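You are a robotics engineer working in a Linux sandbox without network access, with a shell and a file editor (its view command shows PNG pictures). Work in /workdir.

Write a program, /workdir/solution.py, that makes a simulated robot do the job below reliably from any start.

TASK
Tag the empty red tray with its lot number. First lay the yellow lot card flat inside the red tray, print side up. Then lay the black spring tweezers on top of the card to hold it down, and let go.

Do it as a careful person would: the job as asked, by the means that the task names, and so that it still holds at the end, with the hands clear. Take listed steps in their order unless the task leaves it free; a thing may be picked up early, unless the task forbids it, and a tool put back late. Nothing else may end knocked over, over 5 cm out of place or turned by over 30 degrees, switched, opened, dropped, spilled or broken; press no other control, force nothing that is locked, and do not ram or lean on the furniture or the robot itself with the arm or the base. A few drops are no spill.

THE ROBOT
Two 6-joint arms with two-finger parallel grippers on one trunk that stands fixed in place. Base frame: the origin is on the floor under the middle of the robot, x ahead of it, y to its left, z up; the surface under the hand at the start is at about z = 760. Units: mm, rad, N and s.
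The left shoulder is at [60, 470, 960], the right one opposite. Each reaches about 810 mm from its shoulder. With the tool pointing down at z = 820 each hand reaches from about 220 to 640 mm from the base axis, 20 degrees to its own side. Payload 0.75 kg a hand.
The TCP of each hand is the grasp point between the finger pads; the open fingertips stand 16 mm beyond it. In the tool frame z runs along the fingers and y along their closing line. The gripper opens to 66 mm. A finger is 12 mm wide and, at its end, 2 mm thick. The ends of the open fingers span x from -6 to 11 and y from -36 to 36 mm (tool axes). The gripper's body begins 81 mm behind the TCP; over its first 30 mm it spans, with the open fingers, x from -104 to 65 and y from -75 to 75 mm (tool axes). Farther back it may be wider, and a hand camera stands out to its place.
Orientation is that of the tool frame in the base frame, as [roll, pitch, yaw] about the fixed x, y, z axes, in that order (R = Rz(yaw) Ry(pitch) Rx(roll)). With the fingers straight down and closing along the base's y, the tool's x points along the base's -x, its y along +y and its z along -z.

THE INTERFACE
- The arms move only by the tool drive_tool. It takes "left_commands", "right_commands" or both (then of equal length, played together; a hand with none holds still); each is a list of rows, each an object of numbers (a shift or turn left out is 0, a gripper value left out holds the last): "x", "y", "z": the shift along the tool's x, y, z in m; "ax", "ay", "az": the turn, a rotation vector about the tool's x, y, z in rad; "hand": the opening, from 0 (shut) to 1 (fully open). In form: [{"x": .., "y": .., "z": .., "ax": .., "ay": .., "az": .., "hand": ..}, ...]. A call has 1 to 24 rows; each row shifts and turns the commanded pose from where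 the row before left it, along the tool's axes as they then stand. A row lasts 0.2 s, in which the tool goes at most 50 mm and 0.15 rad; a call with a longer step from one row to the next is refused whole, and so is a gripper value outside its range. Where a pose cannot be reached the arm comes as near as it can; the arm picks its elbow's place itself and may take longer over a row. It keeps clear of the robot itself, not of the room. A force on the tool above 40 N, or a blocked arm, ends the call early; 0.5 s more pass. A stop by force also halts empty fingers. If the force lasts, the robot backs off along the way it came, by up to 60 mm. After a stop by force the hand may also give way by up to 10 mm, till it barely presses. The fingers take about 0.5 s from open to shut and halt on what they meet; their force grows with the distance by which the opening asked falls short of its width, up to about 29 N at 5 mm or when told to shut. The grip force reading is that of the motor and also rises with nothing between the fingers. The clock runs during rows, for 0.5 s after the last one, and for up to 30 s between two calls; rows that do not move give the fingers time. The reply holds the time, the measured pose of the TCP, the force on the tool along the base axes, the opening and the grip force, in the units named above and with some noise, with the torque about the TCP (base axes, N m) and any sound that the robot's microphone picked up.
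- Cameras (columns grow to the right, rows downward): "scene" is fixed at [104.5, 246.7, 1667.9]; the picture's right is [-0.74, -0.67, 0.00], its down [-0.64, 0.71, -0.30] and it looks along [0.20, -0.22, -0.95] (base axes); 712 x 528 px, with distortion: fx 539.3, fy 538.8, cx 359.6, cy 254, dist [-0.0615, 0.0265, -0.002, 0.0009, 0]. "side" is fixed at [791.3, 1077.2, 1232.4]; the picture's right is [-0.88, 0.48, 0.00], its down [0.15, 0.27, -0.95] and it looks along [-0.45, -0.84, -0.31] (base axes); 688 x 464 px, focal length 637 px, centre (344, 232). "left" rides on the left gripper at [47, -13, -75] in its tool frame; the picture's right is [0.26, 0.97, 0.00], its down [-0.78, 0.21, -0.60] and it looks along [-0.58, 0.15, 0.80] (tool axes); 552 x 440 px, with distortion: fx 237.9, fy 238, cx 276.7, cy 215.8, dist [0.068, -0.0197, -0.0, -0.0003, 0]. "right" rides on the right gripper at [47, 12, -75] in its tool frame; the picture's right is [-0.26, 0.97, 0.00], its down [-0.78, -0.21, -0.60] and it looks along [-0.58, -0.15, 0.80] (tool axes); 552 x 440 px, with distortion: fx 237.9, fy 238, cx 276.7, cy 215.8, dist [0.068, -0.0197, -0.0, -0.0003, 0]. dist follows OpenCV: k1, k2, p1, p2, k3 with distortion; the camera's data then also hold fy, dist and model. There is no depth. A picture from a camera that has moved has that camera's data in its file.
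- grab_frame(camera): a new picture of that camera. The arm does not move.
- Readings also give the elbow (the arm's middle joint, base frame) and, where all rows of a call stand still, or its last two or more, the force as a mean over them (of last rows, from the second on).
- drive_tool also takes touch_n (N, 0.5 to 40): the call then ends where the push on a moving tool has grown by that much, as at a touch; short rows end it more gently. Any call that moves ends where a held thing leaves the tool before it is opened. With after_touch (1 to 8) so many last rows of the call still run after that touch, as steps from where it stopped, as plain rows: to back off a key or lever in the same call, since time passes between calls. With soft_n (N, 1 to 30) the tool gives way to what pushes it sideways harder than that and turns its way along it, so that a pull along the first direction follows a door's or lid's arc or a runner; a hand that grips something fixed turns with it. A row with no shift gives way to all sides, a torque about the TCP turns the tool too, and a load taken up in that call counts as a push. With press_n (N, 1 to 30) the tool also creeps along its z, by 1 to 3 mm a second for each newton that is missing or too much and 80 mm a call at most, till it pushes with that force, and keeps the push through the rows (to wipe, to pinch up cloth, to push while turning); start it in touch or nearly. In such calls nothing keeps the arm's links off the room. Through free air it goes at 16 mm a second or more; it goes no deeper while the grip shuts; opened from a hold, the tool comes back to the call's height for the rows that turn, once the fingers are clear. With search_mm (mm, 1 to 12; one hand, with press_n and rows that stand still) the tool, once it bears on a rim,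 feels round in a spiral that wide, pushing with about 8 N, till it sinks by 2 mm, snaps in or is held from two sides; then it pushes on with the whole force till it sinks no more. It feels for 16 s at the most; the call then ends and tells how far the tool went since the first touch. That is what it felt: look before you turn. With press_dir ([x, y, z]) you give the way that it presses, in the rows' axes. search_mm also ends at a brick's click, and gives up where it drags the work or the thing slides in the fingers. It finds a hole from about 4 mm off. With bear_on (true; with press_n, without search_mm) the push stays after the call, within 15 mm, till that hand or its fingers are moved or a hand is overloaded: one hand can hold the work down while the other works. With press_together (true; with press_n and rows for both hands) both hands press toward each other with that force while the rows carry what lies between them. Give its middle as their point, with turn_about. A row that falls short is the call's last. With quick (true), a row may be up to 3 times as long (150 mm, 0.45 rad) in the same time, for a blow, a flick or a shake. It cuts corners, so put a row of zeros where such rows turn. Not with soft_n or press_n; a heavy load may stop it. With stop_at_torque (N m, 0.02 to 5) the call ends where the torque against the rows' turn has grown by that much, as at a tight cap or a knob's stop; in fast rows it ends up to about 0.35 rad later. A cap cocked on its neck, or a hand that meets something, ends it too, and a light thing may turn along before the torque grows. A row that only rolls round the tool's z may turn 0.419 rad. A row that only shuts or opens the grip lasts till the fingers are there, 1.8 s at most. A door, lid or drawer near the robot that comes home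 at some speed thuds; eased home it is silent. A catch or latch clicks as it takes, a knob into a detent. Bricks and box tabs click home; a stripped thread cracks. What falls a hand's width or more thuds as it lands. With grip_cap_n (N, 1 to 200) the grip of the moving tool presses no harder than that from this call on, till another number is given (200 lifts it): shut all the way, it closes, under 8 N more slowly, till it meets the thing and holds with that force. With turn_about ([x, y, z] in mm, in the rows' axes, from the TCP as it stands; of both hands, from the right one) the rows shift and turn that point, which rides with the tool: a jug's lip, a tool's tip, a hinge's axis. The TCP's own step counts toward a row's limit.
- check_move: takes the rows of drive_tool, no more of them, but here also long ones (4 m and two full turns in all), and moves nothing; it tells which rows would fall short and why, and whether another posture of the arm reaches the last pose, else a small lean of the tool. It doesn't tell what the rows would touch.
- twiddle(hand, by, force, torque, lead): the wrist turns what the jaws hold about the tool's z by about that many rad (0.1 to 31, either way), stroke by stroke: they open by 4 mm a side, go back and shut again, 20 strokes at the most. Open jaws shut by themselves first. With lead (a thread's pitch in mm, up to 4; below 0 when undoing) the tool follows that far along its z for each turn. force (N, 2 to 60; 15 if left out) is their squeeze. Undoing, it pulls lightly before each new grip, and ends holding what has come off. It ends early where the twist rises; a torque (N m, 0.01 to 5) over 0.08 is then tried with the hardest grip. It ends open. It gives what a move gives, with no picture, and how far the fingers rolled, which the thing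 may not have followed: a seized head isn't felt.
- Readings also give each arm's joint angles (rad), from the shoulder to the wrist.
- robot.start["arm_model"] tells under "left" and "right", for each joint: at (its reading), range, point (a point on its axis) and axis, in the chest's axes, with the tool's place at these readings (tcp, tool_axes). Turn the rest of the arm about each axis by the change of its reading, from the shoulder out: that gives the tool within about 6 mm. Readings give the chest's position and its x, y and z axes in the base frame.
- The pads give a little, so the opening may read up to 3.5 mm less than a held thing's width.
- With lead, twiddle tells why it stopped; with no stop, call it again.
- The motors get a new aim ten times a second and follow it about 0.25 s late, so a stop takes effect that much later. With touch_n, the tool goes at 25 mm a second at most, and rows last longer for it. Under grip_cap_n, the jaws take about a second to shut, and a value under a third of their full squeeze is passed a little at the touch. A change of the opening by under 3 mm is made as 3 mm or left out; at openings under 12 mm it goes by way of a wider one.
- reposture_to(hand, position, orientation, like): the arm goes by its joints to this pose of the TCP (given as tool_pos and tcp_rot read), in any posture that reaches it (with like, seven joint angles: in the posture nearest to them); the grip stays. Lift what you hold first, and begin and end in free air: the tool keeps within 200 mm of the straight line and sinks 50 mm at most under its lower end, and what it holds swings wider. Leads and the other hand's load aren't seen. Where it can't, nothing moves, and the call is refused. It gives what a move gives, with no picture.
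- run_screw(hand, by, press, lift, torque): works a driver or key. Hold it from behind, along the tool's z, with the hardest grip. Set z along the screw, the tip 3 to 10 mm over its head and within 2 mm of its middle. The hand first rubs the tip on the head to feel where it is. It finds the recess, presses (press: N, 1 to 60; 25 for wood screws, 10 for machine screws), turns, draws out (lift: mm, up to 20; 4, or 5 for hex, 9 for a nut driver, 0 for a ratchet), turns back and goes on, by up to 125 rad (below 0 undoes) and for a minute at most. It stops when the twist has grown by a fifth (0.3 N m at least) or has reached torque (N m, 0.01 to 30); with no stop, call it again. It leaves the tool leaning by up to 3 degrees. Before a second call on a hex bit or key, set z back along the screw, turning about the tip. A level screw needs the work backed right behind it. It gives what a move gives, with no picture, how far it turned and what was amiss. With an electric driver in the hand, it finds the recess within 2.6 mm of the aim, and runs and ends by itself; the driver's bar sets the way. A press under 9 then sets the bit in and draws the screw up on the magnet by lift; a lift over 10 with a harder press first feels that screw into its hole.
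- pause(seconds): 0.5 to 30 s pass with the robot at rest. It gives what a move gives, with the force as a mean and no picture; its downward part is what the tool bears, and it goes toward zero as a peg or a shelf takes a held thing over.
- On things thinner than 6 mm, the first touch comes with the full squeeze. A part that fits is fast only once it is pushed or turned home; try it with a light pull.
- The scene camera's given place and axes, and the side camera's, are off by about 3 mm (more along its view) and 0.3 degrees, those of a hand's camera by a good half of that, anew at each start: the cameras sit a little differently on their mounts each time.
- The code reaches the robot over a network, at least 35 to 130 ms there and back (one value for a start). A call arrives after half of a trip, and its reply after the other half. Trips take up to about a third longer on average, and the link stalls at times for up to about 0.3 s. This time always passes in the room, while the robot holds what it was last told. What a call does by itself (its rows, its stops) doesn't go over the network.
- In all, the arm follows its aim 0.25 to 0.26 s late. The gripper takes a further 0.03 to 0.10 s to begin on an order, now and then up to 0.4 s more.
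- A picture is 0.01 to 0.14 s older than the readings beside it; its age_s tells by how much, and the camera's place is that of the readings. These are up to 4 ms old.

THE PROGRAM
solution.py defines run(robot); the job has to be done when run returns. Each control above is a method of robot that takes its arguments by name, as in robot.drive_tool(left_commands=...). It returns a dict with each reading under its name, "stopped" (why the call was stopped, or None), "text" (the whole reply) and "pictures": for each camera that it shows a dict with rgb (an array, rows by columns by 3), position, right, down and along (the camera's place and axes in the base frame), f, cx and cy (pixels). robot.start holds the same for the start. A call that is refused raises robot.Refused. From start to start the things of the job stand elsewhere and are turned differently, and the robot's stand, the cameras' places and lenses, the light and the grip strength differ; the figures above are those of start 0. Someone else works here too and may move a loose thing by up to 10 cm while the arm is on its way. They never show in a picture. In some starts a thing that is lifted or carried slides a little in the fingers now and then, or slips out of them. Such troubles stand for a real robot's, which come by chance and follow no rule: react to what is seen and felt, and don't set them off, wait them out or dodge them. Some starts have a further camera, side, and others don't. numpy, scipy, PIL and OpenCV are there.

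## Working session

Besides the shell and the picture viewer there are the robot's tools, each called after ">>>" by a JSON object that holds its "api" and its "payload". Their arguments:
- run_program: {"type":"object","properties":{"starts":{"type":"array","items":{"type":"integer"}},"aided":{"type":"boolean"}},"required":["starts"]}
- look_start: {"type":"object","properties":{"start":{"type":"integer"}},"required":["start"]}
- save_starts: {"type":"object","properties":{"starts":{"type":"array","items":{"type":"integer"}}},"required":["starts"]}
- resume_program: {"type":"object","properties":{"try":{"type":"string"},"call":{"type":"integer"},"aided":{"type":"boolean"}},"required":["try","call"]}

Start 0 reads:
clock: 0.0
left_tool_pos: [400.3, 301.5, 981.5]
left_tcp_rot: [3.137, -0.009, 3.14]
left_wrist_force: [0.8, 0.2, 1.2]
left_torque: [-0.03, 0.02, 0.03]
left_width: 65.9
left_gripper_force: 0.0
left_joint angles: [0.461, 0.105, 0.0, 1.705, 0.0, 1.344, 0.457]
left_elbow: [141.1, 430.0, 1252.0]
right_tool_pos: [284.6, -55.5, 1079.6]
right_tcp_rot: [-3.129, -0.007, -3.14]
right_wrist_force: [-0.3, -0.8, -0.5]
right_torque: [0.04, 0.0, 0.01]
right_width: 65.9
right_gripper_force: 0.1
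right_joint angles: [1.073, 0.449, 0.0, 0.871, 0.0, 1.836, 1.072]
right_elbow: [148.1, -309.1, 1205.0]
chest position: [-0.1, 0.1, 960.0]
chest axes: [[1.0, 0.0, 0.0], [0.0, 1.0, 0.0], [0.0, 0.0, 1.0]]
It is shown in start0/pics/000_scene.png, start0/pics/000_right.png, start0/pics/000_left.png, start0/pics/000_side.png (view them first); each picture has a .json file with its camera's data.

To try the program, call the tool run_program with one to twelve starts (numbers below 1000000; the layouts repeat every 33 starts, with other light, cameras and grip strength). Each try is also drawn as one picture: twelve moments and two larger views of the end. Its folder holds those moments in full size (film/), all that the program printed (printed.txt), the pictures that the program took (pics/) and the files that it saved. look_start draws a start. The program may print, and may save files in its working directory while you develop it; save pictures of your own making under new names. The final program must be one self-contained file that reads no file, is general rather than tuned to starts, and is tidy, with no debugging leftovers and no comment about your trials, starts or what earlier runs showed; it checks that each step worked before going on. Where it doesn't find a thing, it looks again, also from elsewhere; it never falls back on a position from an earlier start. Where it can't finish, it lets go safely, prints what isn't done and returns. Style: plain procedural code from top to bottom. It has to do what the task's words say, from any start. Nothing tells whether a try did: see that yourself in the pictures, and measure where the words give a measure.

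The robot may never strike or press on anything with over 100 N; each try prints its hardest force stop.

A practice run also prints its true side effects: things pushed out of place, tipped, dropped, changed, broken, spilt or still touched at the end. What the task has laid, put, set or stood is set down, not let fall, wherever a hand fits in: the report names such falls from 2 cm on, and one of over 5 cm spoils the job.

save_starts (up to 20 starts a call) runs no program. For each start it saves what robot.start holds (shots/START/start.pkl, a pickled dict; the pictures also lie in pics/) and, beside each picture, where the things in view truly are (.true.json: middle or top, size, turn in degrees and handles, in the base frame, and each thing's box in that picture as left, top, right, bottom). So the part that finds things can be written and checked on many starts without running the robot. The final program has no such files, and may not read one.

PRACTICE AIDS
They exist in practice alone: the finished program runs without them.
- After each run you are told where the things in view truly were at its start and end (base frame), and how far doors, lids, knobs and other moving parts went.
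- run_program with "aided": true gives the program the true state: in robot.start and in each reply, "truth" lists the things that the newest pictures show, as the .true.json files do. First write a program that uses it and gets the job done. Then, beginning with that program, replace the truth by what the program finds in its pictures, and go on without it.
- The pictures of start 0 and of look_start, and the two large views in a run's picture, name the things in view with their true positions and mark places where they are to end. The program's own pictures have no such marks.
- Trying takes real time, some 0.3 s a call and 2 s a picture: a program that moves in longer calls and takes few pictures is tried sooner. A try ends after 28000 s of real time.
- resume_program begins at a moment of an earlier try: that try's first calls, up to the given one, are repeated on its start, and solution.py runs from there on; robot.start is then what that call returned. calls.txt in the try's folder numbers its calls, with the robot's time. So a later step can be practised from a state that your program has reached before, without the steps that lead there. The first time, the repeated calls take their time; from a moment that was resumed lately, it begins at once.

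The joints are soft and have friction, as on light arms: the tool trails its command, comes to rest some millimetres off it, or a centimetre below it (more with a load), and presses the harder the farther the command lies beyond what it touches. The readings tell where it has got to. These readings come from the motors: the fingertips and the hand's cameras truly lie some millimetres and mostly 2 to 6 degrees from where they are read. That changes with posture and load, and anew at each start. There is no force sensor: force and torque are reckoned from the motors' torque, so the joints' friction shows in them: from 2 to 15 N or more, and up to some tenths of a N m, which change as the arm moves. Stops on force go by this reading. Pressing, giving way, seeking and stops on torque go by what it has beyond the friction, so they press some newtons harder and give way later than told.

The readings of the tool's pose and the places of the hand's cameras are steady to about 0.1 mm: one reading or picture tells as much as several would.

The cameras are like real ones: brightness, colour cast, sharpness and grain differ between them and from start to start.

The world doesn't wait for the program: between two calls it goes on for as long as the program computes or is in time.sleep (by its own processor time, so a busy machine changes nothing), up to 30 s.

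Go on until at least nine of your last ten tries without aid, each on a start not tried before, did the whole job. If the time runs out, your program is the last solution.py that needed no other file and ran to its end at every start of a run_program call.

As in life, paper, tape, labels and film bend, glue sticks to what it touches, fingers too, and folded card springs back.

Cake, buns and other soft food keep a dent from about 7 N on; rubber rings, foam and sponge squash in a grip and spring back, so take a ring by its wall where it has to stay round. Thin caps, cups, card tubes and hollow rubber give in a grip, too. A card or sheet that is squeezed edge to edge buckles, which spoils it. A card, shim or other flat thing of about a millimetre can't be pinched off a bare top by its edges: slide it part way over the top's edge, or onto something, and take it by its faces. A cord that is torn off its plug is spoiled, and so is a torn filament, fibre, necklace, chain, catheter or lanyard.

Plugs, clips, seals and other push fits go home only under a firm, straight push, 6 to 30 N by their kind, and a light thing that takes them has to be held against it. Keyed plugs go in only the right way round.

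```bash
cd /workdir; ls -laR . | head -50; cat start0/pics/*.json; nproc; python3 -V
```

```text
.:
total 16
drwxr-xr-x  4 agent agent 4096 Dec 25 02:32 .
drwxr-xr-x 22 root  root  4096 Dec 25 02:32 ..
drwxr-xr-x  2 agent agent 4096 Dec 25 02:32 pics
drwxr-xr-x  3 agent agent 4096 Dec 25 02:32 start0

./pics:
total 8
drwxr-xr-x 2 agent agent 4096 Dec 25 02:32 .
drwxr-xr-x 4 agent agent 4096 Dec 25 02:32 ..

./start0:
total 12
drwxr-xr-x 3 agent agent 4096 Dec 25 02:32 .
drwxr-xr-x 4 agent agent 4096 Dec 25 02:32 ..
drwxr-xr-x 2 agent agent 4096 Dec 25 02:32 pics

./start0/pics:
total 1688
drwxr-xr-x 2 agent agent   4096 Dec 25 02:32 .
drwxr-xr-x 3 agent agent   4096 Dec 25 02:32 ..
-rw-r--r-- 1 agent agent    271 Jan  1  1970 000_left.json
-rw-r--r-- 1 agent agent 295203 Jan  1  1970 000_left.png
-rw-r--r-- 1 agent agent    273 Jan  1  1970 000_right.json
-rw-r--r-- 1 agent agent 320438 Jan  1  1970 000_right.png
-rw-r--r-- 1 agent agent    273 Jan  1  1970 000_scene.json
-rw-r--r-- 1 agent agent 599140 Jan  1  1970 000_scene.png
-rw-r--r-- 1 agent agent    196 Jan  1  1970 000_side.json
-rw-r--r-- 1 agent agent 478444 Jan  1  1970 000_side.png
{"position": [354.7, 289.2, 1057.2], "right": [-0.2546, 0.9671, 0.0074], "down": [0.7812, 0.2011, 0.591], "along": [0.5699, 0.1563, -0.8067], "f": 237.9, "cx": 276.7, "cy": 215.8, "fy": 238.0, "dist": [0.068, -0.0197, -0.0, -0.0003, 0], "model": "radial", "age_s": 0.025}{"position": [238.0, -42.0, 1156.1], "right": [0.2539, 0.9671, -0.0129], "down": [0.7795, -0.1966, 0.5947], "along": [0.5727, -0.161, -0.8038], "f": 237.9, "cx": 276.7, "cy": 215.8, "fy": 238.0, "dist": [0.068, -0.0197, -0.0, -0.0003, 0], "model": "radial", "age_s": 0.035}{"position": [104.5, 246.7, 1667.9], "right": [-0.7406, -0.672, 0.0], "down": [-0.6414, 0.7069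, -0.2983], "along": [0.2004, -0.2209, -0.9545], "f": 539.3, "cx": 359.6, "cy": 254.0, "fy": 538.8, "dist": [-0.0615, 0.0265, -0.002, 0.0009, 0], "model": "radial", "age_s": 0.08}{"position": [791.3, 1077.2, 1232.4], "right": [-0.8782, 0.4783, 0.0], "down": [0.1476, 0.271, -0.9512], "along": [-0.4549, -0.8354, -0.3086], "f": 637.4, "cx": 344.0, "cy": 232.0, "age_s": 0.054}2
Python 3.13.15
```

View /workdir/start0/pics/000_scene.png

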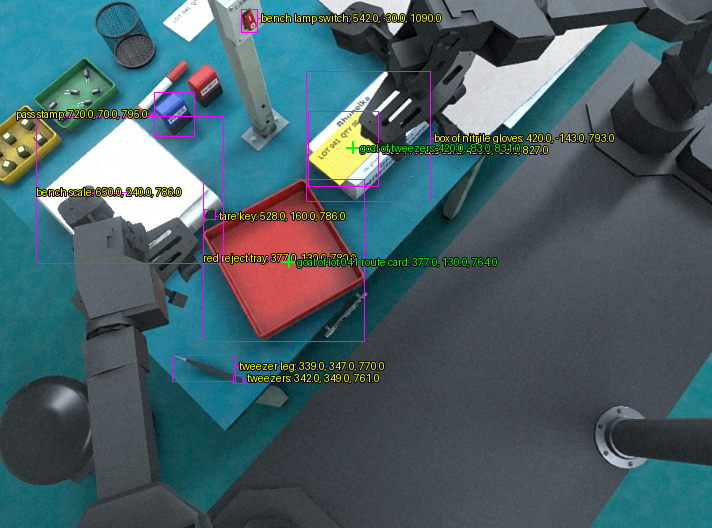

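View /workdir/start0/pics/000_right.png

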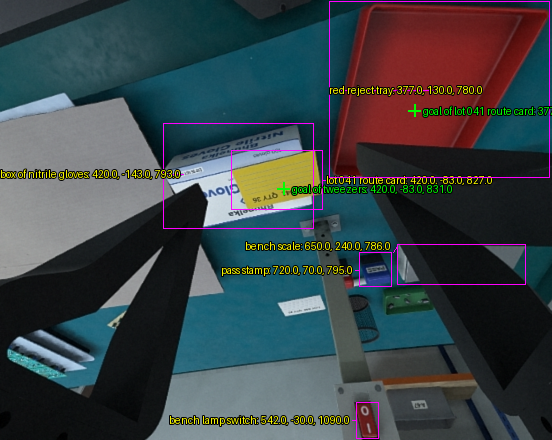

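View /workdir/start0/pics/000_left.png

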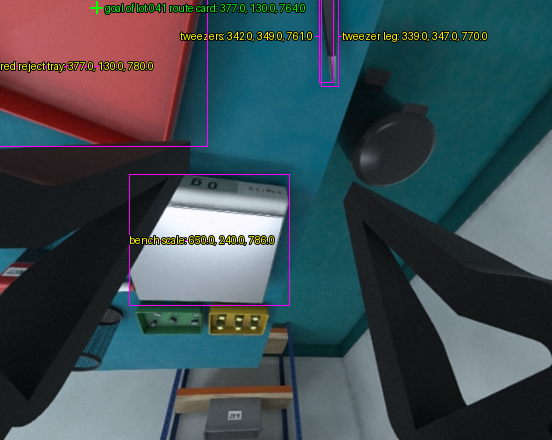

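View /workdir/start0/pics/000_side.png

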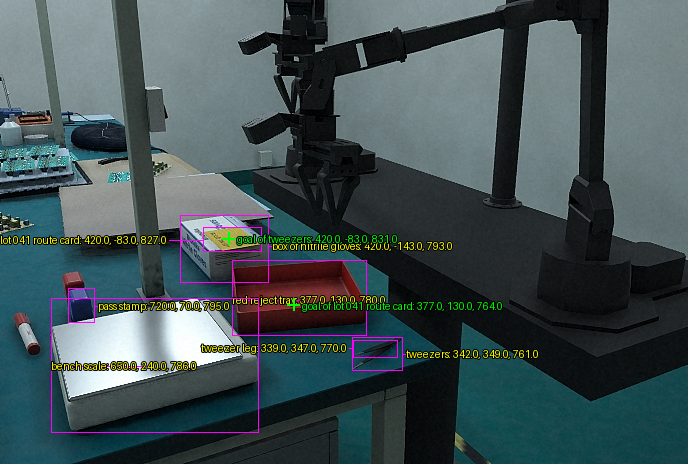

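>>> {"api": "save_starts", "payload": {"starts": [0,1,2,3,4,5,6,7,8,9,10,11,12,13,14,15,16,17,18,19]}}

```text
shots/0: start.pkl, pics/000_scene.true.json, pics/000_right.true.json, pics/000_left.true.json, pics/000_side.true.json
shots/1: start.pkl, pics/000_scene.true.json, pics/000_right.true.json, pics/000_left.true.json, pics/000_side.true.json
shots/2: start.pkl, pics/000_scene.true.json, pics/000_right.true.json, pics/000_left.true.json, pics/000_side.true.json
shots/3: start.pkl, pics/000_scene.true.json, pics/000_right.true.json, pics/000_left.true.json, pics/000_side.true.json
shots/4: start.pkl, pics/000_scene.true.json, pics/000_right.true.json, pics/000_left.true.json, pics/000_side.true.json
shots/5: start.pkl, pics/000_scene.true.json, pics/000_right.true.json, pics/000_left.true.json, pics/000_side.true.json
shots/6: start.pkl, pics/000_scene.true.json, pics/000_right.true.json, pics/000_left.true.json, pics/000_side.true.json
shots/7: start.pkl, pics/000_scene.true.json, pics/000_right.true.json, pics/000_left.true.json, pics/000_side.true.json
shots/8: start.pkl, pics/000_scene.true.json, pics/000_right.true.json, pics/000_left.true.json, pics/000_side.true.json
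shots/9: start.pkl, pics/000_scene.true.json, pics/000_right.true.json, pics/000_left.true.json, pics/000_side.true.json
shots/10: start.pkl, pics/000_scene.true.json, pics/000_right.true.json, pics/000_left.true.json, pics/000_side.true.json
shots/11: start.pkl, pics/000_scene.true.json, pics/000_right.true.json, pics/000_left.true.json, pics/000_side.true.json
shots/12: start.pkl, pics/000_scene.true.json, pics/000_right.true.json, pics/000_left.true.json, pics/000_side.true.json
shots/13: start.pkl, pics/000_scene.true.json, pics/000_right.true.json, pics/000_left.true.json, pics/000_side.true.json
shots/14: start.pkl, pics/000_scene.true.json, pics/000_right.true.json, pics/000_left.true.json, pics/000_side.true.json
shots/15: start.pkl, pics/000_scene.true.json, pics/000_right.true.json, pics/000_left.true.json, pics/000_side.true.json
shots/16: start.pkl, pics/000_scene.true.json, pics/000_right.true.json, pics/000_left.true.json, pics/000_side.true.json
shots/17: start.pkl, pics/000_scene.true.json, pics/000_right.true.json, pics/000_left.true.json, pics/000_side.true.json
shots/18: start.pkl, pics/000_scene.true.json, pics/000_right.true.json, pics/000_left.true.json, pics/000_side.true.json
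shots/19: start.pkl, pics/000_scene.true.json, pics/000_right.true.json, pics/000_left.true.json, pics/000_side.true.json
```

```bash
cd /workdir; ls shots/0 shots/0/pics; cat shots/0/pics/000_scene.true.json; echo; python3 -c "
import pickle
d=pickle.load(open('shots/0/start.pkl','rb'))
for k,v in d.items():
    if k=='pictures':
        for c,p in v.items(): print(c,{a:(b if a!='rgb' else b.shape) for a,b in p.items()})
    else: print(k,v)
"; pip list 2>/dev/null
```

```text
shots/0:
pics
start.pkl

shots/0/pics:
000_left.json
000_left.png
000_left.true.json
000_right.json
000_right.png
000_right.true.json
000_scene.json
000_scene.png
000_scene.true.json
000_side.json
000_side.png
000_side.true.json
{"time_s": 0.0, "things": [{"name": "lot 041 route card", "centre": [420.0, -83.0, 827.0], "size": [127.0, 76.0, 2.0], "yaw": -90.0, "tilt": 0, "foot_top_z": [826.0, 828.0], "box": [308, 111, 378, 186]}, {"name": "red reject tray", "top": [377.0, 130.0, 764.0], "size": [202.0, 192.0], "yaw": -17.0}, {"name": "tweezers", "centre": [342.0, 349.0, 761.0], "size": [122.0, 10.0, 2.0], "yaw": 23.0, "tilt": 0, "foot_top_z": [760.0, 762.0], "box": [233, 375, 243, 383]}, {"name": "tweezer leg", "centre": [339.0, 347.0, 770.0], "moves": "turns", "axis": [0.39, -0.92, 0.0], "pivot": [299.0, 330.0, 762.0], "now": 10.6, "shut_open": [11.0, 0.0], "box": [172, 355, 235, 381]}, {"name": "bench lamp switch", "centre": [542.0, -30.0, 1090.0], "handles": [[540.0, -30.0, 1099.0], [536.0, -30.0, 1083.0]], "moves": "turns", "axis": [0.0, 1.0, 0.0], "pivot": [542.0, -30.0, 1090.0], "now": 12.0, "shut_open": [-12.0, 12.0], "box": [241, 9, 257, 32]}, {"name": "tare key", "centre": [528.0, 160.0, 786.0], "handles": [[527.0, 160.0, 786.0]], "moves": "slides", "axis": [1.0, 0.0, 0.0], "now": -0.0,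 "shut_open": [0.0, 2.0], "box": [204, 209, 215, 219]}, {"name": "red reject tray", "centre": [377.0, 130.0, 780.0], "size": [210.0, 200.0, 40.0], "yaw": -17.0, "tilt": 0, "foot_top_z": [760.0, 800.0], "box": [203, 179, 364, 341]}, {"name": "bench scale", "centre": [650.0, 240.0, 786.0], "size": [220.0, 240.0, 52.0], "yaw": -90.0, "tilt": 0, "foot_top_z": [760.0, 812.0], "box": [36, 116, 223, 263]}, {"name": "box of nitrile gloves", "centre": [420.0, -143.0, 793.0], "size": [215.0, 122.0, 66.0], "yaw": -90.0, "tilt": 0, "foot_top_z": [760.0, 826.0], "box": [306, 71, 430, 201]}, {"name": "pass stamp", "centre": [720.0, 70.0, 795.0], "size": [54.0, 30.0, 70.0], "yaw": -90.0, "tilt": 0, "foot_top_z": [760.0, 830.0], "box": [154, 92, 194, 136]}]}
stopped None
text clock: 0.0
left_tool_pos: [400.3, 301.5, 981.5]
left_tcp_rot: [3.137, -0.009, 3.14]
left_wrist_force: [0.8, 0.2, 1.2]
left_torque: [-0.03, 0.02, 0.03]
left_width: 65.9
left_gripper_force: 0.0
left_joint angles: [0.461, 0.105, 0.0, 1.705, 0.0, 1.344, 0.457]
left_elbow: [141.1, 430.0, 1252.0]
right_tool_pos: [284.6, -55.5, 1079.6]
right_tcp_rot: [-3.129, -0.007, -3.14]
right_wrist_force: [-0.3, -0.8, -0.5]
right_torque: [0.04, 0.0, 0.01]
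right_width: 65.9
right_gripper_force: 0.1
right_joint angles: [1.073, 0.449, 0.0, 0.871, 0.0, 1.836, 1.072]
right_elbow: [148.1, -309.1, 1205.0]
chest position: [-0.1, 0.1, 960.0]
chest axes: [[1.0, 0.0, 0.0], [0.0, 1.0, 0.0], [0.0, 0.0, 1.0]]
clock 0.0
left_tool_pos [400.3, 301.5, 981.5]
left_tcp_rot [3.137, -0.009, 3.14]
left_wrist_force [0.8, 0.2, 1.2]
left_torque [-0.03, 0.02, 0.03]
left_width 65.9
left_gripper_force 0.0
left_joint angles [0.461, 0.105, 0.0, 1.705, 0.0, 1.344, 0.457]
left_elbow [141.1, 430.0, 1252.0]
right_tool_pos [284.6, -55.5, 1079.6]
right_tcp_rot [-3.129, -0.007, -3.14]
right_wrist_force [-0.3, -0.8, -0.5]
right_torque [0.04, 0.0, 0.01]
right_width 65.9
right_gripper_force 0.1
right_joint angles [1.073, 0.449, 0.0, 0.871, 0.0, 1.836, 1.072]
right_elbow [148.1, -309.1, 1205.0]
chest position [-0.1, 0.1, 960.0]
chest axes [[1.0, 0.0, 0.0], [0.0, 1.0, 0.0], [0.0, 0.0, 1.0]]
scene {'position': array([ 104.5,  246.7, 1667.9]), 'right': array([-0.7406, -0.672 ,  0.    ]), 'down': array([-0.6414,  0.7069, -0.2983]), 'along': array([ 0.2004, -0.2209, -0.9545]), 'f': 539.3, 'cx': 359.6, 'cy': 254.0, 'fy': 538.8, 'dist': array([-0.0615,  0.0265, -0.002 ,  0.0009,  0.    ]), 'model': 'radial', 'age_s': 0.08, 'rgb': (528, 712, 3)}
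right {'position': array([ 238. ,  -42. , 1156.1]), 'right': array([ 0.2539,  0.9671, -0.0129]), 'down': array([ 0.7795, -0.1966,  0.5947]), 'along': array([ 0.5727, -0.161 , -0.8038]), 'f': 237.9, 'cx': 276.7, 'cy': 215.8, 'fy': 238.0, 'dist': array([ 0.068 , -0.0197, -0.    , -0.0003,  0.    ]), 'model': 'radial', 'age_s': 0.035, 'rgb': (440, 552, 3)}
left {'position': array([ 354.7,  289.2, 1057.2]), 'right': array([-0.2546,  0.9671,  0.0074]), 'down': array([0.7812, 0.2011, 0.591 ]), 'along': array([ 0.5699,  0.1563, -0.8067]), 'f': 237.9, 'cx': 276.7, 'cy': 215.8, 'fy': 238.0, 'dist': array([ 0.068 , -0.0197, -0.    , -0.0003,  0.    ]), 'model': 'radial', 'age_s': 0.025, 'rgb': (440, 552, 3)}
side {'position': array([ 791.3, 1077.2, 1232.4]), 'right': array([-0.8782,  0.4783,  0.    ]), 'down': array([ 0.1476,  0.271 , -0.9512]), 'along': array([-0.4549, -0.8354, -0.3086]), 'f': 637.4, 'cx': 344.0, 'cy': 232.0, 'age_s': 0.054, 'rgb': (464, 688, 3)}
arm_model {'left': {'at': [0.46007, 0.10455, 0.0, 1.70484, -0.0007, 1.34355, 0.4578], 'range': [[-3.05433, 3.05433], [-1.81514, 1.22173], [0.0, 0.0], [0.03491, 3.10669], [-3.05433, 3.05433], [-1.8326, 2.19911], [-3.05433, 3.05433]], 'point': [[60.0, 470.0, -48.0], [60.0, 470.0, 0.0], [60.0, 470.0, 0.0], [141.1, 429.8, 292.1], [315.2, 343.5, 244.8], [402.3, 300.3, 221.2], [401.3, 300.9, 116.5]], 'axis': [[0.0, 0.0, -1.0], [0.4441, 0.896, 0.0], [0.0, 0.0, 0.0], [0.4441, 0.896, 0.0], [-0.8706, 0.4315, 0.2365], [0.4442, 0.8959, 0.0006], [0.01, -0.0057, 0.9999]], 'slides': [False, False, False, False, False, False, False], 'tcp': [400.4, 301.5, 21.5], 'tool_axes': [[-1.0, 0.0016, 0.0092], [0.0017, 1.0, 0.0057], [-0.0092, 0.0057, -0.9999]]}, 'right': {'at': [1.07425, 0.4482, 0.0, 0.87092, 0.00052, 1.83626, 1.07181], 'range': [[-3.05433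, 3.05433], [-1.81514, 1.22173], [0.0, 0.0], [0.03491, 3.10669], [-3.05433, 3.05433], [-1.8326, 2.19911], [-3.05433, 3.05433]], 'point': [[60.0, -470.0, -48.1], [60.0, -470.0, 0.0], [60.0, -470.0, 0.0], [147.5, -308.5, 244.6], [239.8, -138.2, 294.4], [285.9, -53.1, 319.3], [285.2, -54.3, 214.6]], 'axis': [[0.0, 0.0, 1.0], [-0.8792, 0.4765, 0.0], [0.0, 0.0, 0.0], [-0.8792, 0.4765, 0.0], [0.4614, 0.8515, 0.2491], [-0.8793, 0.4763, 0.0006], [-0.0071, -0.0118, -0.9999]], 'slides': [False, False, False, False, False, False, False], 'tcp': [284.6, -55.4, 119.6], 'tool_axes': [[-1.0, -0.0017, 0.0063], [-0.0018, 0.9999, -0.0118], [-0.0063, -0.0118, -0.9999]]}}
```

>>> {"api": "save_starts", "payload": {"starts": [20,21,22,23,24,25,26,27,28,29,30,31,32,33,34,35,36,37,38,39]}}

```text
shots/20: start.pkl, pics/000_scene.true.json, pics/000_right.true.json, pics/000_left.true.json, pics/000_side.true.json
shots/21: start.pkl, pics/000_scene.true.json, pics/000_right.true.json, pics/000_left.true.json, pics/000_side.true.json
shots/22: start.pkl, pics/000_scene.true.json, pics/000_right.true.json, pics/000_left.true.json, pics/000_side.true.json
shots/23: start.pkl, pics/000_scene.true.json, pics/000_right.true.json, pics/000_left.true.json, pics/000_side.true.json
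shots/24: start.pkl, pics/000_scene.true.json, pics/000_right.true.json, pics/000_left.true.json, pics/000_side.true.json
shots/25: start.pkl, pics/000_scene.true.json, pics/000_right.true.json, pics/000_left.true.json, pics/000_side.true.json
shots/26: start.pkl, pics/000_scene.true.json, pics/000_right.true.json, pics/000_left.true.json, pics/000_side.true.json
shots/27: start.pkl, pics/000_scene.true.json, pics/000_right.true.json, pics/000_left.true.json, pics/000_side.true.json
shots/28: start.pkl, pics/000_scene.true.json, pics/000_right.true.json, pics/000_left.true.json, pics/000_side.true.json
shots/29: start.pkl, pics/000_scene.true.json, pics/000_right.true.json, pics/000_left.true.json, pics/000_side.true.json
shots/30: start.pkl, pics/000_scene.true.json, pics/000_right.true.json, pics/000_left.true.json, pics/000_side.true.json
shots/31: start.pkl, pics/000_scene.true.json, pics/000_right.true.json, pics/000_left.true.json, pics/000_side.true.json
shots/32: start.pkl, pics/000_scene.true.json, pics/000_right.true.json, pics/000_left.true.json, pics/000_side.true.json
shots/33: start.pkl, pics/000_scene.true.json, pics/000_right.true.json, pics/000_left.true.json, pics/000_side.true.json
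shots/34: start.pkl, pics/000_scene.true.json, pics/000_right.true.json, pics/000_left.true.json, pics/000_side.true.json
shots/35: start.pkl, pics/000_scene.true.json, pics/000_right.true.json, pics/000_left.true.json, pics/000_side.true.json
shots/36: start.pkl, pics/000_scene.true.json, pics/000_right.true.json, pics/000_left.true.json, pics/000_side.true.json
shots/37: start.pkl, pics/000_scene.true.json, pics/000_right.true.json, pics/000_left.true.json, pics/000_side.true.json
shots/38: start.pkl, pics/000_scene.true.json, pics/000_right.true.json, pics/000_left.true.json, pics/000_side.true.json
shots/39: start.pkl, pics/000_scene.true.json, pics/000_right.true.json, pics/000_left.true.json, pics/000_side.true.json
```

```bash
cd /workdir; cat > lst.py <<'E'
import json,pickle,sys,glob,os
ss=sorted(int(os.path.basename(p)) for p in glob.glob('shots/*'))
for s in ss:
    d=pickle.load(open(f'shots/{s}/start.pkl','rb'))
    T={}
    for c in d['pictures']:
        for t in json.load(open(f'shots/{s}/pics/000_{c}.true.json'))['things']:
            if 'centre' in t: T.setdefault(t['name'],t)
    o=f"{s:3d} {'S' if 'side' in d['pictures'] else '-'} "
    for n,t in T.items():
        for k in ['route','tray','tweezers','box']:
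            if k in n: o+=f"| {k} {[int(x) for x in t['centre']]} {int(t['yaw'])} {[int(x) for x in t['size']]}"
    print(o)
    print('      ',d['left_tool_pos'],d['right_tool_pos'],d['pictures']['scene']['position'],d['pictures']['scene']['rgb'].shape,d['pictures']['scene']['f'], [n for n in T if not any(k in n for k in ['route','tray','tweezer','box'])])
E
python3 lst.py
```

```text
  0 S | route [420, -83, 827] -90 [127, 76, 2]| tweezers [342, 349, 761] 23 [122, 10, 2]| tray [377, 130, 780] -17 [210, 200, 40]| box [420, -143, 793] -90 [215, 122, 66]
       [400.3, 301.5, 981.5] [284.6, -55.5, 1079.6] [ 104.5  246.7 1667.9] (528, 712, 3) 539.3 ['bench lamp switch', 'tare key', 'bench scale', 'pass stamp']
  1 S | route [420, -83, 827] -90 [127, 76, 2]| tweezers [469, 349, 761] 122 [122, 10, 2]| box [420, -143, 793] -90 [215, 122, 66]| tray [353, 142, 780] 167 [210, 200, 40]
       [417.8, 279.1, 1008.2] [339.1, -101.3, 978.8] [ 160.   162.2 1706.6] (528, 712, 3) 687.4 ['bench lamp switch', 'tare key', 'bench scale', 'circuit board panel', 'pass stamp', 'reject stamp']
  2 S | route [420, -133, 827] -90 [127, 76, 2]| tweezers [351, 190, 761] -1 [122, 10, 2]| box [420, -193, 793] -90 [215, 122, 66]| tray [400, 60, 780] -90 [210, 200, 40]
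       [318.1, 156.6, 1031.3] [369.4, -196.7, 997.7] [  89.    24.  1994.8] (528, 712, 3) 687.4 ['bench lamp switch', 'tare key', 'circuit board panel', 'bench scale', 'reject stamp', 'cardboard cover sheet']
  3 S | route [420, -183, 827] -90 [127, 76, 2]| tweezers [432, 208, 761] -48 [122, 10, 2]| tray [356, 24, 780] 172 [210, 200, 40]| box [420, -243, 793] -90 [215, 122, 66]
       [267.9, 110.6, 1071.7] [266.9, -113.7, 1070.4] [ 496.9 -175.8 1644.9] (528, 712, 3) 604.2 ['bench lamp switch', 'tare key']
  4 S | route [420, -33, 827] -90 [127, 76, 2]| tweezers [345, 400, 761] 81 [122, 10, 2]| box [420, -93, 793] -90 [215, 122, 66]| tray [358, 182, 780] -21 [210, 200, 40]
       [416.8, 398.9, 1042.2] [353.4, -10.7, 982.8] [  88.9  150.1 1688.2] (528, 712, 3) 679.5 ['bench lamp switch', 'tare key', 'bench scale', 'circuit board panel', 'reject stamp', 'pass stamp']
  5 S | route [420, -33, 827] -90 [127, 76, 2]| tweezers [337, 378, 761] -99 [122, 10, 2]| box [420, -93, 793] -90 [215, 122, 66]| tray [362, 157, 780] 106 [210, 200, 40]
       [398.8, 350.9, 1049.2] [284.7, -56.2, 1067.9] [  81.9  128.5 1674.3] (528, 712, 3) 687.4 ['bench lamp switch', 'tare key', 'bench scale']
  6 S | route [420, -83, 827] -90 [127, 76, 2]| tweezers [363, 319, 761] 64 [122, 10, 2]| box [420, -143, 793] -90 [215, 122, 66]| tray [375, 120, 780] -99 [210, 200, 40]
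       [337.2, 247.8, 1078.2] [336.0, -111.6, 1038.0] [  52.   199.8 1654.5] (528, 712, 3) 605.8 ['bench lamp switch', 'tare key', 'bench scale', 'circuit board panel']
  7 S | route [420, -33, 827] -90 [127, 76, 2]| tweezers [403, 334, 761] -54 [122, 10, 2]| tray [396, 145, 780] -7 [210, 200, 40]| box [420, -93, 793] -90 [215, 122, 66]
       [376.8, 316.5, 1032.8] [289.9, -17.1, 1070.6] [   6.9  363.3 1962.6] (528, 712, 3) 687.4 ['bench lamp switch', 'tare key', 'bench scale']
  8 S | route [420, -83, 827] -90 [127, 76, 2]| tweezers [393, 282, 761] 164 [122, 10, 2]| box [420, -143, 793] -90 [215, 122, 66]| tray [349, 102, 780] -5 [210, 200, 40]
       [377.4, 180.5, 1008.0] [340.2, -95.8, 979.6] [ 530.1   68.6 2002.1] (528, 712, 3) 687.4 ['bench lamp switch', 'tare key', 'bench scale', 'circuit board panel', 'pass stamp', 'reject stamp']
  9 S | route [420, -183, 827] -90 [127, 76, 2]| tweezers [321, 256, 761] -179 [122, 10, 2]| tray [365, 18, 780] -24 [210, 200, 40]| box [420, -243, 793] -90 [215, 122, 66]
       [343.0, 88.7, 984.0] [313.0, -165.8, 1073.6] [  35.8   93.1 1663.9] (528, 712, 3) 554.5 ['bench lamp switch', 'tare key', 'bench scale', 'pass stamp']
 10 S | route [420, -33, 827] -90 [127, 76, 2]| tweezers [363, 352, 761] -76 [122, 10, 2]| box [420, -93, 793] -90 [215, 122, 66]| tray [361, 156, 780] -175 [210, 200, 40]
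       [390.8, 371.6, 1025.0] [350.6, -49.8, 1031.8] [ 340.9  207.9 1689.6] (528, 712, 3) 543.6 ['bench lamp switch', 'tare key', 'bench scale', 'circuit board panel', 'reject stamp']
 11 S | route [420, -83, 827] -90 [127, 76, 2]| tweezers [394, 268, 761] 1 [122, 10, 2]| box [420, -143, 793] -90 [215, 122, 66]| tray [362, 130, 780] 7 [210, 200, 40]
       [454.3, 328.7, 1031.4] [331.7, -123.6, 981.7] [ 138.6   94.4 1664.3] (528, 712, 3) 687.4 ['bench lamp switch', 'tare key', 'bench scale', 'circuit board panel', 'pass stamp', 'reject stamp']
 12 S | route [420, -83, 827] -90 [127, 76, 2]| tweezers [495, 338, 761] 81 [122, 10, 2]| box [420, -143, 793] -90 [215, 122, 66]| tray [386, 139, 780] 10 [210, 200, 40]
       [365.2, 204.8, 1051.3] [349.2, -56.5, 983.0] [ 342.2 -127.9 1692.5] (528, 712, 3) 599.0 ['bench lamp switch', 'tare key', 'bench scale', 'circuit board panel', 'reject stamp', 'pass stamp']
 13 S | route [420, -33, 827] -90 [127, 76, 2]| tweezers [417, 323, 761] -44 [122, 10, 2]| box [420, -93, 793] -90 [215, 122, 66]| tray [400, 160, 780] -90 [210, 200, 40]
       [376.0, 275.6, 1017.5] [351.9, -41.6, 1016.3] [  54.3  146.3 1624.4] (528, 712, 3) 687.4 ['bench lamp switch', 'tare key', 'bench scale', 'circuit board panel', 'pass stamp', 'reject stamp']
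 14 S | route [420, -33, 827] -90 [127, 76, 2]| tweezers [459, 362, 761] -96 [122, 10, 2]| box [420, -93, 793] -90 [215, 122, 66]| tray [363, 164, 780] 102 [210, 200, 40]
       [342.6, 312.0, 1031.6] [353.5, -18.6, 975.1] [  32.3  523.4 1979.9] (528, 712, 3) 687.4 ['bench lamp switch', 'tare key', 'bench scale', 'reject stamp', 'circuit board panel', 'pass stamp']
 15 S | route [520, -183, 827] -90 [127, 76, 2]| tweezers [531, 208, 761] 94 [122, 10, 2]| tray [498, 1, 780] -9 [210, 200, 40]| box [520, -243, 793] -90 [215, 122, 66]
       [342.7, 88.3, 975.9] [266.8, -113.5, 1068.2] [ 496.8  -28.  1693.7] (528, 712, 3) 677.9 ['tare key', 'bench lamp switch', 'bench scale']
 16 S | route [420, -133, 827] -90 [127, 76, 2]| tweezers [301, 275, 761] -174 [122, 10, 2]| tray [365, 80, 780] -28 [210, 200, 40]| box [420, -193, 793] -90 [215, 122, 66]
       [322.2, 146.3, 1007.0] [322.7, -146.5, 1053.9] [ 573.   110.  1632.7] (528, 712, 3) 687.4 ['bench lamp switch', 'tare key', 'bench scale', 'circuit board panel']
 17 S | route [420, -83, 827] -90 [127, 76, 2]| tweezers [442, 360, 761] 25 [122, 10, 2]| tray [368, 157, 780] 6 [210, 200, 40]| box [420, -143, 793] -90 [215, 122, 66]
       [431.6, 280.6, 1018.1] [280.8, -71.1, 1051.3] [ 465.2 -141.7 1640.7] (528, 712, 3) 569.2 ['bench lamp switch', 'tare key', 'bench scale', 'pass stamp', 'circuit board panel']
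 18 S | route [420, -83, 827] -90 [127, 76, 2]| tweezers [434, 343, 761] -55 [122, 10, 2]| box [420, -143, 793] -90 [215, 122, 66]| tray [373, 135, 780] 78 [210, 200, 40]
       [307.4, 176.7, 1064.2] [339.3, -100.6, 1028.5] [ 472.8  332.1 1661.7] (528, 712, 3) 529.2 ['bench lamp switch', 'tare key', 'circuit board panel', 'bench scale']
 19 S | route [420, -133, 827] -90 [127, 76, 2]| tweezers [388, 287, 761] -81 [122, 10, 2]| box [420, -193, 793] -90 [215, 122, 66]| tray [378, 58, 780] 19 [210, 200, 40]
       [330.9, 126.4, 982.3] [379.6, -175.3, 1005.1] [ 101.8  -93.5 1653.6] (528, 712, 3) 594.3 ['bench lamp switch', 'tare key', 'bench scale', 'circuit board panel', 'reject stamp', 'pass stamp']
 20 S | route [420, -83, 827] -90 [127, 76, 2]| tweezers [400, 268, 761] -13 [122, 10, 2]| box [420, -143, 793] -90 [215, 122, 66]| tray [385, 102, 780] 101 [210, 200, 40]
       [412.9, 233.4, 973.5] [336.5, -108.3, 1005.5] [  67.5  -59.2 1604.5] (528, 712, 3) 667.6 ['tare key', 'bench lamp switch', 'bench scale', 'pass stamp', 'circuit board panel', 'reject stamp']
 21 S | route [420, -83, 827] -90 [127, 76, 2]| tweezers [493, 324, 761] 84 [122, 10, 2]| tray [398, 89, 780] -5 [210, 200, 40]| box [420, -143, 793] -90 [215, 122, 66]
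       [351.4, 226.5, 993.8] [284.3, -58.8, 1055.8] [ 482.3  204.9 1706.6] (528, 712, 3) 514.1 ['bench lamp switch', 'tare key', 'bench scale', 'pass stamp']
 22 S | route [420, -83, 827] -90 [127, 76, 2]| tweezers [367, 325, 761] -171 [122, 10, 2]| box [420, -143, 793] -90 [215, 122, 66]| tray [362, 147, 780] -92 [210, 200, 40]
       [406.2, 228.5, 988.3] [347.3, -67.6, 972.8] [ 431.7  334.7 2005. ] (528, 712, 3) 687.4 ['bench lamp switch', 'tare key', 'bench scale', 'circuit board panel', 'pass stamp', 'reject stamp']
 23 S | route [420, -83, 827] -90 [127, 76, 2]| tweezers [434, 327, 761] -65 [122, 10, 2]| box [420, -143, 793] -90 [215, 122, 66]| tray [365, 126, 780] -103 [210, 200, 40]
       [475.5, 337.8, 974.8] [286.0, -48.3, 1057.7] [ 297.1  198.  1703.7] (528, 712, 3) 512.6 ['bench lamp switch', 'tare key', 'bench scale', 'pass stamp']
 24 S | route [420, -83, 827] -90 [127, 76, 2]| tweezers [393, 339, 761] 104 [122, 10, 2]| box [420, -143, 793] -90 [215, 122, 66]| tray [367, 129, 780] -111 [210, 200, 40]
       [407.6, 323.0, 1022.1] [339.2, -100.6, 992.1] [ 224.2  178.2 1699.5] (528, 712, 3) 597.0 ['bench lamp switch', 'tare key', 'bench scale', 'circuit board panel', 'reject stamp']
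 25 S | route [420, -83, 827] -90 [127, 76, 2]| tweezers [427, 330, 761] 119 [122, 10, 2]| box [420, -143, 793] -90 [215, 122, 66]| tray [387, 139, 780] 80 [210, 200, 40]
       [473.6, 348.3, 977.6] [341.1, -93.9, 1014.7] [ 173.3  243.3 1676. ] (528, 712, 3) 651.3 ['bench lamp switch', 'tare key', 'bench scale', 'circuit board panel', 'pass stamp', 'reject stamp']
 26 S | route [420, -83, 827] -90 [127, 76, 2]| tweezers [326, 294, 761] 57 [122, 10, 2]| box [420, -143, 793] -90 [215, 122, 66]| tray [354, 105, 780] -102 [210, 200, 40]
       [443.9, 329.0, 1000.8] [272.4, -99.5, 1064.6] [ 229.1  268.4 1684.9] (528, 712, 3) 617.5 ['bench lamp switch', 'tare key', 'bench scale', 'circuit board panel', 'pass stamp']
 27 S | route [420, -133, 827] -90 [127, 76, 2]| tweezers [378, 266, 761] 55 [122, 10, 2]| tray [359, 38, 780] -4 [210, 200, 40]| box [420, -193, 793] -90 [215, 122, 66]
       [320.9, 150.3, 1019.6] [335.4, -112.6, 1051.2] [  34.7  -88.2 1641.8] (528, 712, 3) 687.4 ['bench lamp switch', 'tare key', 'bench scale']
 28 S | route [420, 17, 827] -90 [127, 76, 2]| tweezers [415, 447, 761] -9 [122, 10, 2]| box [420, -43, 793] -90 [215, 122, 66]| tray [370, 241, 780] -107 [210, 200, 40]
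       [378.7, 443.5, 1043.9] [289.5, 16.0, 999.4] [ 478.   304.9 1691.6] (528, 712, 3) 552.9 ['bench lamp switch', 'tare key', 'bench scale']
 29 S | route [420, -83, 827] -90 [127, 76, 2]| tweezers [464, 321, 761] -42 [122, 10, 2]| tray [386, 139, 780] 175 [210, 200, 40]| box [420, -143, 793] -90 [215, 122, 66]
       [366.9, 199.9, 1029.7] [278.9, -78.2, 1062.0] [ 476.6  194.4 1676.3] (528, 712, 3) 613.0 ['bench lamp switch', 'tare key', 'bench scale', 'circuit board panel', 'pass stamp']
 30 S | route [420, -133, 827] -90 [127, 76, 2]| tweezers [364, 293, 761] 90 [122, 10, 2]| box [420, -193, 793] -90 [215, 122, 66]| tray [400, 60, 780] -90 [210, 200, 40]
       [313.1, 165.6, 1056.8] [335.8, -112.7, 985.8] [ 351.3 -144.2 1674.6] (528, 712, 3) 541.7 ['bench lamp switch', 'tare key', 'circuit board panel', 'reject stamp', 'bench scale', 'pass stamp']
 31 S | route [420, -133, 827] -90 [127, 76, 2]| tweezers [392, 239, 761] 0 [122, 10, 2]| box [420, -193, 793] -90 [215, 122, 66]| tray [347, 93, 780] -75 [210, 200, 40]
       [328.6, 132.3, 1048.9] [333.1, -119.5, 1013.8] [ 376.1   59.4 2040.6] (528, 712, 3) 687.4 ['bench lamp switch', 'tare key', 'bench scale', 'reject stamp']
 32 S | route [470, -133, 827] -90 [127, 76, 2]| tweezers [452, 233, 761] 171 [122, 10, 2]| tray [387, 98, 780] 175 [210, 200, 40]| box [470, -193, 793] -90 [215, 122, 66]
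       [363.0, 207.1, 979.7] [336.2, -111.4, 996.5] [ 461.1  224.8 1654.6] (528, 712, 3) 596.8 ['bench lamp switch', 'tare key', 'bench scale']
 33 S | route [420, -83, 827] -90 [127, 76, 2]| tweezers [342, 349, 761] 23 [122, 10, 2]| tray [377, 130, 780] -17 [210, 200, 40]| box [420, -143, 793] -90 [215, 122, 66]
       [466.9, 278.6, 976.0] [277.7, -83.1, 1045.8] [ 216.9  163.9 1697.7] (528, 712, 3) 535.4 ['tare key', 'bench scale', 'bench lamp switch', 'pass stamp', 'reject stamp', 'circuit board panel']
 34 S | route [420, -83, 827] -90 [127, 76, 2]| tweezers [469, 350, 761] 122 [122, 10, 2]| box [420, -143, 793] -90 [215, 122, 66]| tray [353, 142, 780] 167 [210, 200, 40]
       [440.5, 306.1, 997.7] [341.4, -93.4, 1014.7] [  24.5  106.9 1667.8] (528, 712, 3) 687.4 ['bench lamp switch', 'tare key', 'bench scale', 'circuit board panel', 'pass stamp', 'reject stamp']
 35 S | route [420, -133, 827] -90 [127, 76, 2]| tweezers [351, 190, 761] -1 [122, 10, 2]| box [420, -193, 793] -90 [215, 122, 66]| tray [400, 60, 780] -90 [210, 200, 40]
       [266.5, 115.3, 1069.9] [325.3, -139.1, 992.9] [ 290.6  251.2 1619.9] (528, 712, 3) 687.4 ['bench lamp switch', 'tare key', 'circuit board panel', 'reject stamp']
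 36 S | route [420, -183, 827] -90 [127, 76, 2]| tweezers [432, 208, 761] -48 [122, 10, 2]| tray [356, 24, 780] 172 [210, 200, 40]| box [420, -243, 793] -90 [215, 122, 66]
       [343.2, 85.7, 972.7] [357.0, -218.2, 1047.4] [ 413.    80.4 1681.7] (528, 712, 3) 629.9 ['bench lamp switch', 'tare key', 'bench scale', 'circuit board panel', 'pass stamp']
 37 S | route [420, -33, 827] -90 [127, 76, 2]| tweezers [345, 400, 761] 81 [122, 10, 2]| box [420, -93, 793] -90 [215, 122, 66]| tray [358, 182, 780] -21 [210, 200, 40]
       [421.4, 325.7, 1020.5] [288.6, -21.9, 949.0] [ 193.3  161.  1709.7] (528, 712, 3) 664.5 ['tare key', 'bench lamp switch', 'bench scale', 'circuit board panel', 'pass stamp']
 38 S | route [420, -33, 827] -90 [127, 76, 2]| tweezers [337, 378, 761] -99 [122, 10, 2]| box [420, -93, 793] -90 [215, 122, 66]| tray [362, 157, 780] 106 [210, 200, 40]
       [426.0, 397.3, 1061.4] [284.9, -54.4, 1044.1] [ 209.9  232.6 1696.5] (528, 712, 3) 567.9 ['bench lamp switch', 'tare key', 'bench scale']
 39 S | route [420, -83, 827] -90 [127, 76, 2]| tweezers [363, 319, 761] 64 [122, 10, 2]| box [420, -143, 793] -90 [215, 122, 66]| tray [375, 120, 780] -99 [210, 200, 40]
       [438.8, 278.6, 972.6] [349.2, -55.0, 989.8] [ 470.1  -62.9 1659.7] (528, 712, 3) 568.4 ['bench lamp switch', 'tare key', 'bench scale', 'pass stamp', 'circuit board panel', 'reject stamp']
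```

```bash
cd /workdir; cat > mont.py <<'E'
import sys,cv2,numpy as np
def mont(files,out,cols=3,scale=1.0,labels=None):
    ims=[cv2.imread(f) if isinstance(f,str) else f for f in files]
    h=max(i.shape[0] for i in ims); w=max(i.shape[1] for i in ims)
    rows=(len(ims)+cols-1)//cols
    M=np.zeros((rows*h,cols*w,3),np.uint8)
    for k,i in enumerate(ims):
        i=i.copy()
        l=labels[k] if labels else (files[k][-28:] if isinstance(files[k],str) else '')
        cv2.putText(i,str(l),(5,18),0,0.55,(0,255,255),1,cv2.LINE_AA)
        M[k//cols*h:k//cols*h+i.shape[0],k%cols*w:k%cols*w+i.shape[1]]=i
    if scale!=1: M=cv2.resize(M,None,fx=scale,fy=scale,interpolation=cv2.INTER_AREA if scale<1 else cv2.INTER_CUBIC)
    cv2.imwrite(out,M)
if __name__=='__main__':
    mont(sys.argv[4:],sys.argv[1],int(sys.argv[2]),float(sys.argv[3]))
E
mkdir -p v; python3 mont.py v/a.png 3 0.9 $(for s in 1 2 3 4 5 6 7 8 9; do echo shots/$s/pics/000_scene.png; done)
python3 mont.py v/b.png 3 0.9 $(for s in 11 12 13 15 16 21 28 31 32; do echo shots/$s/pics/000_scene.png; done)
```

```text
(no output)
```

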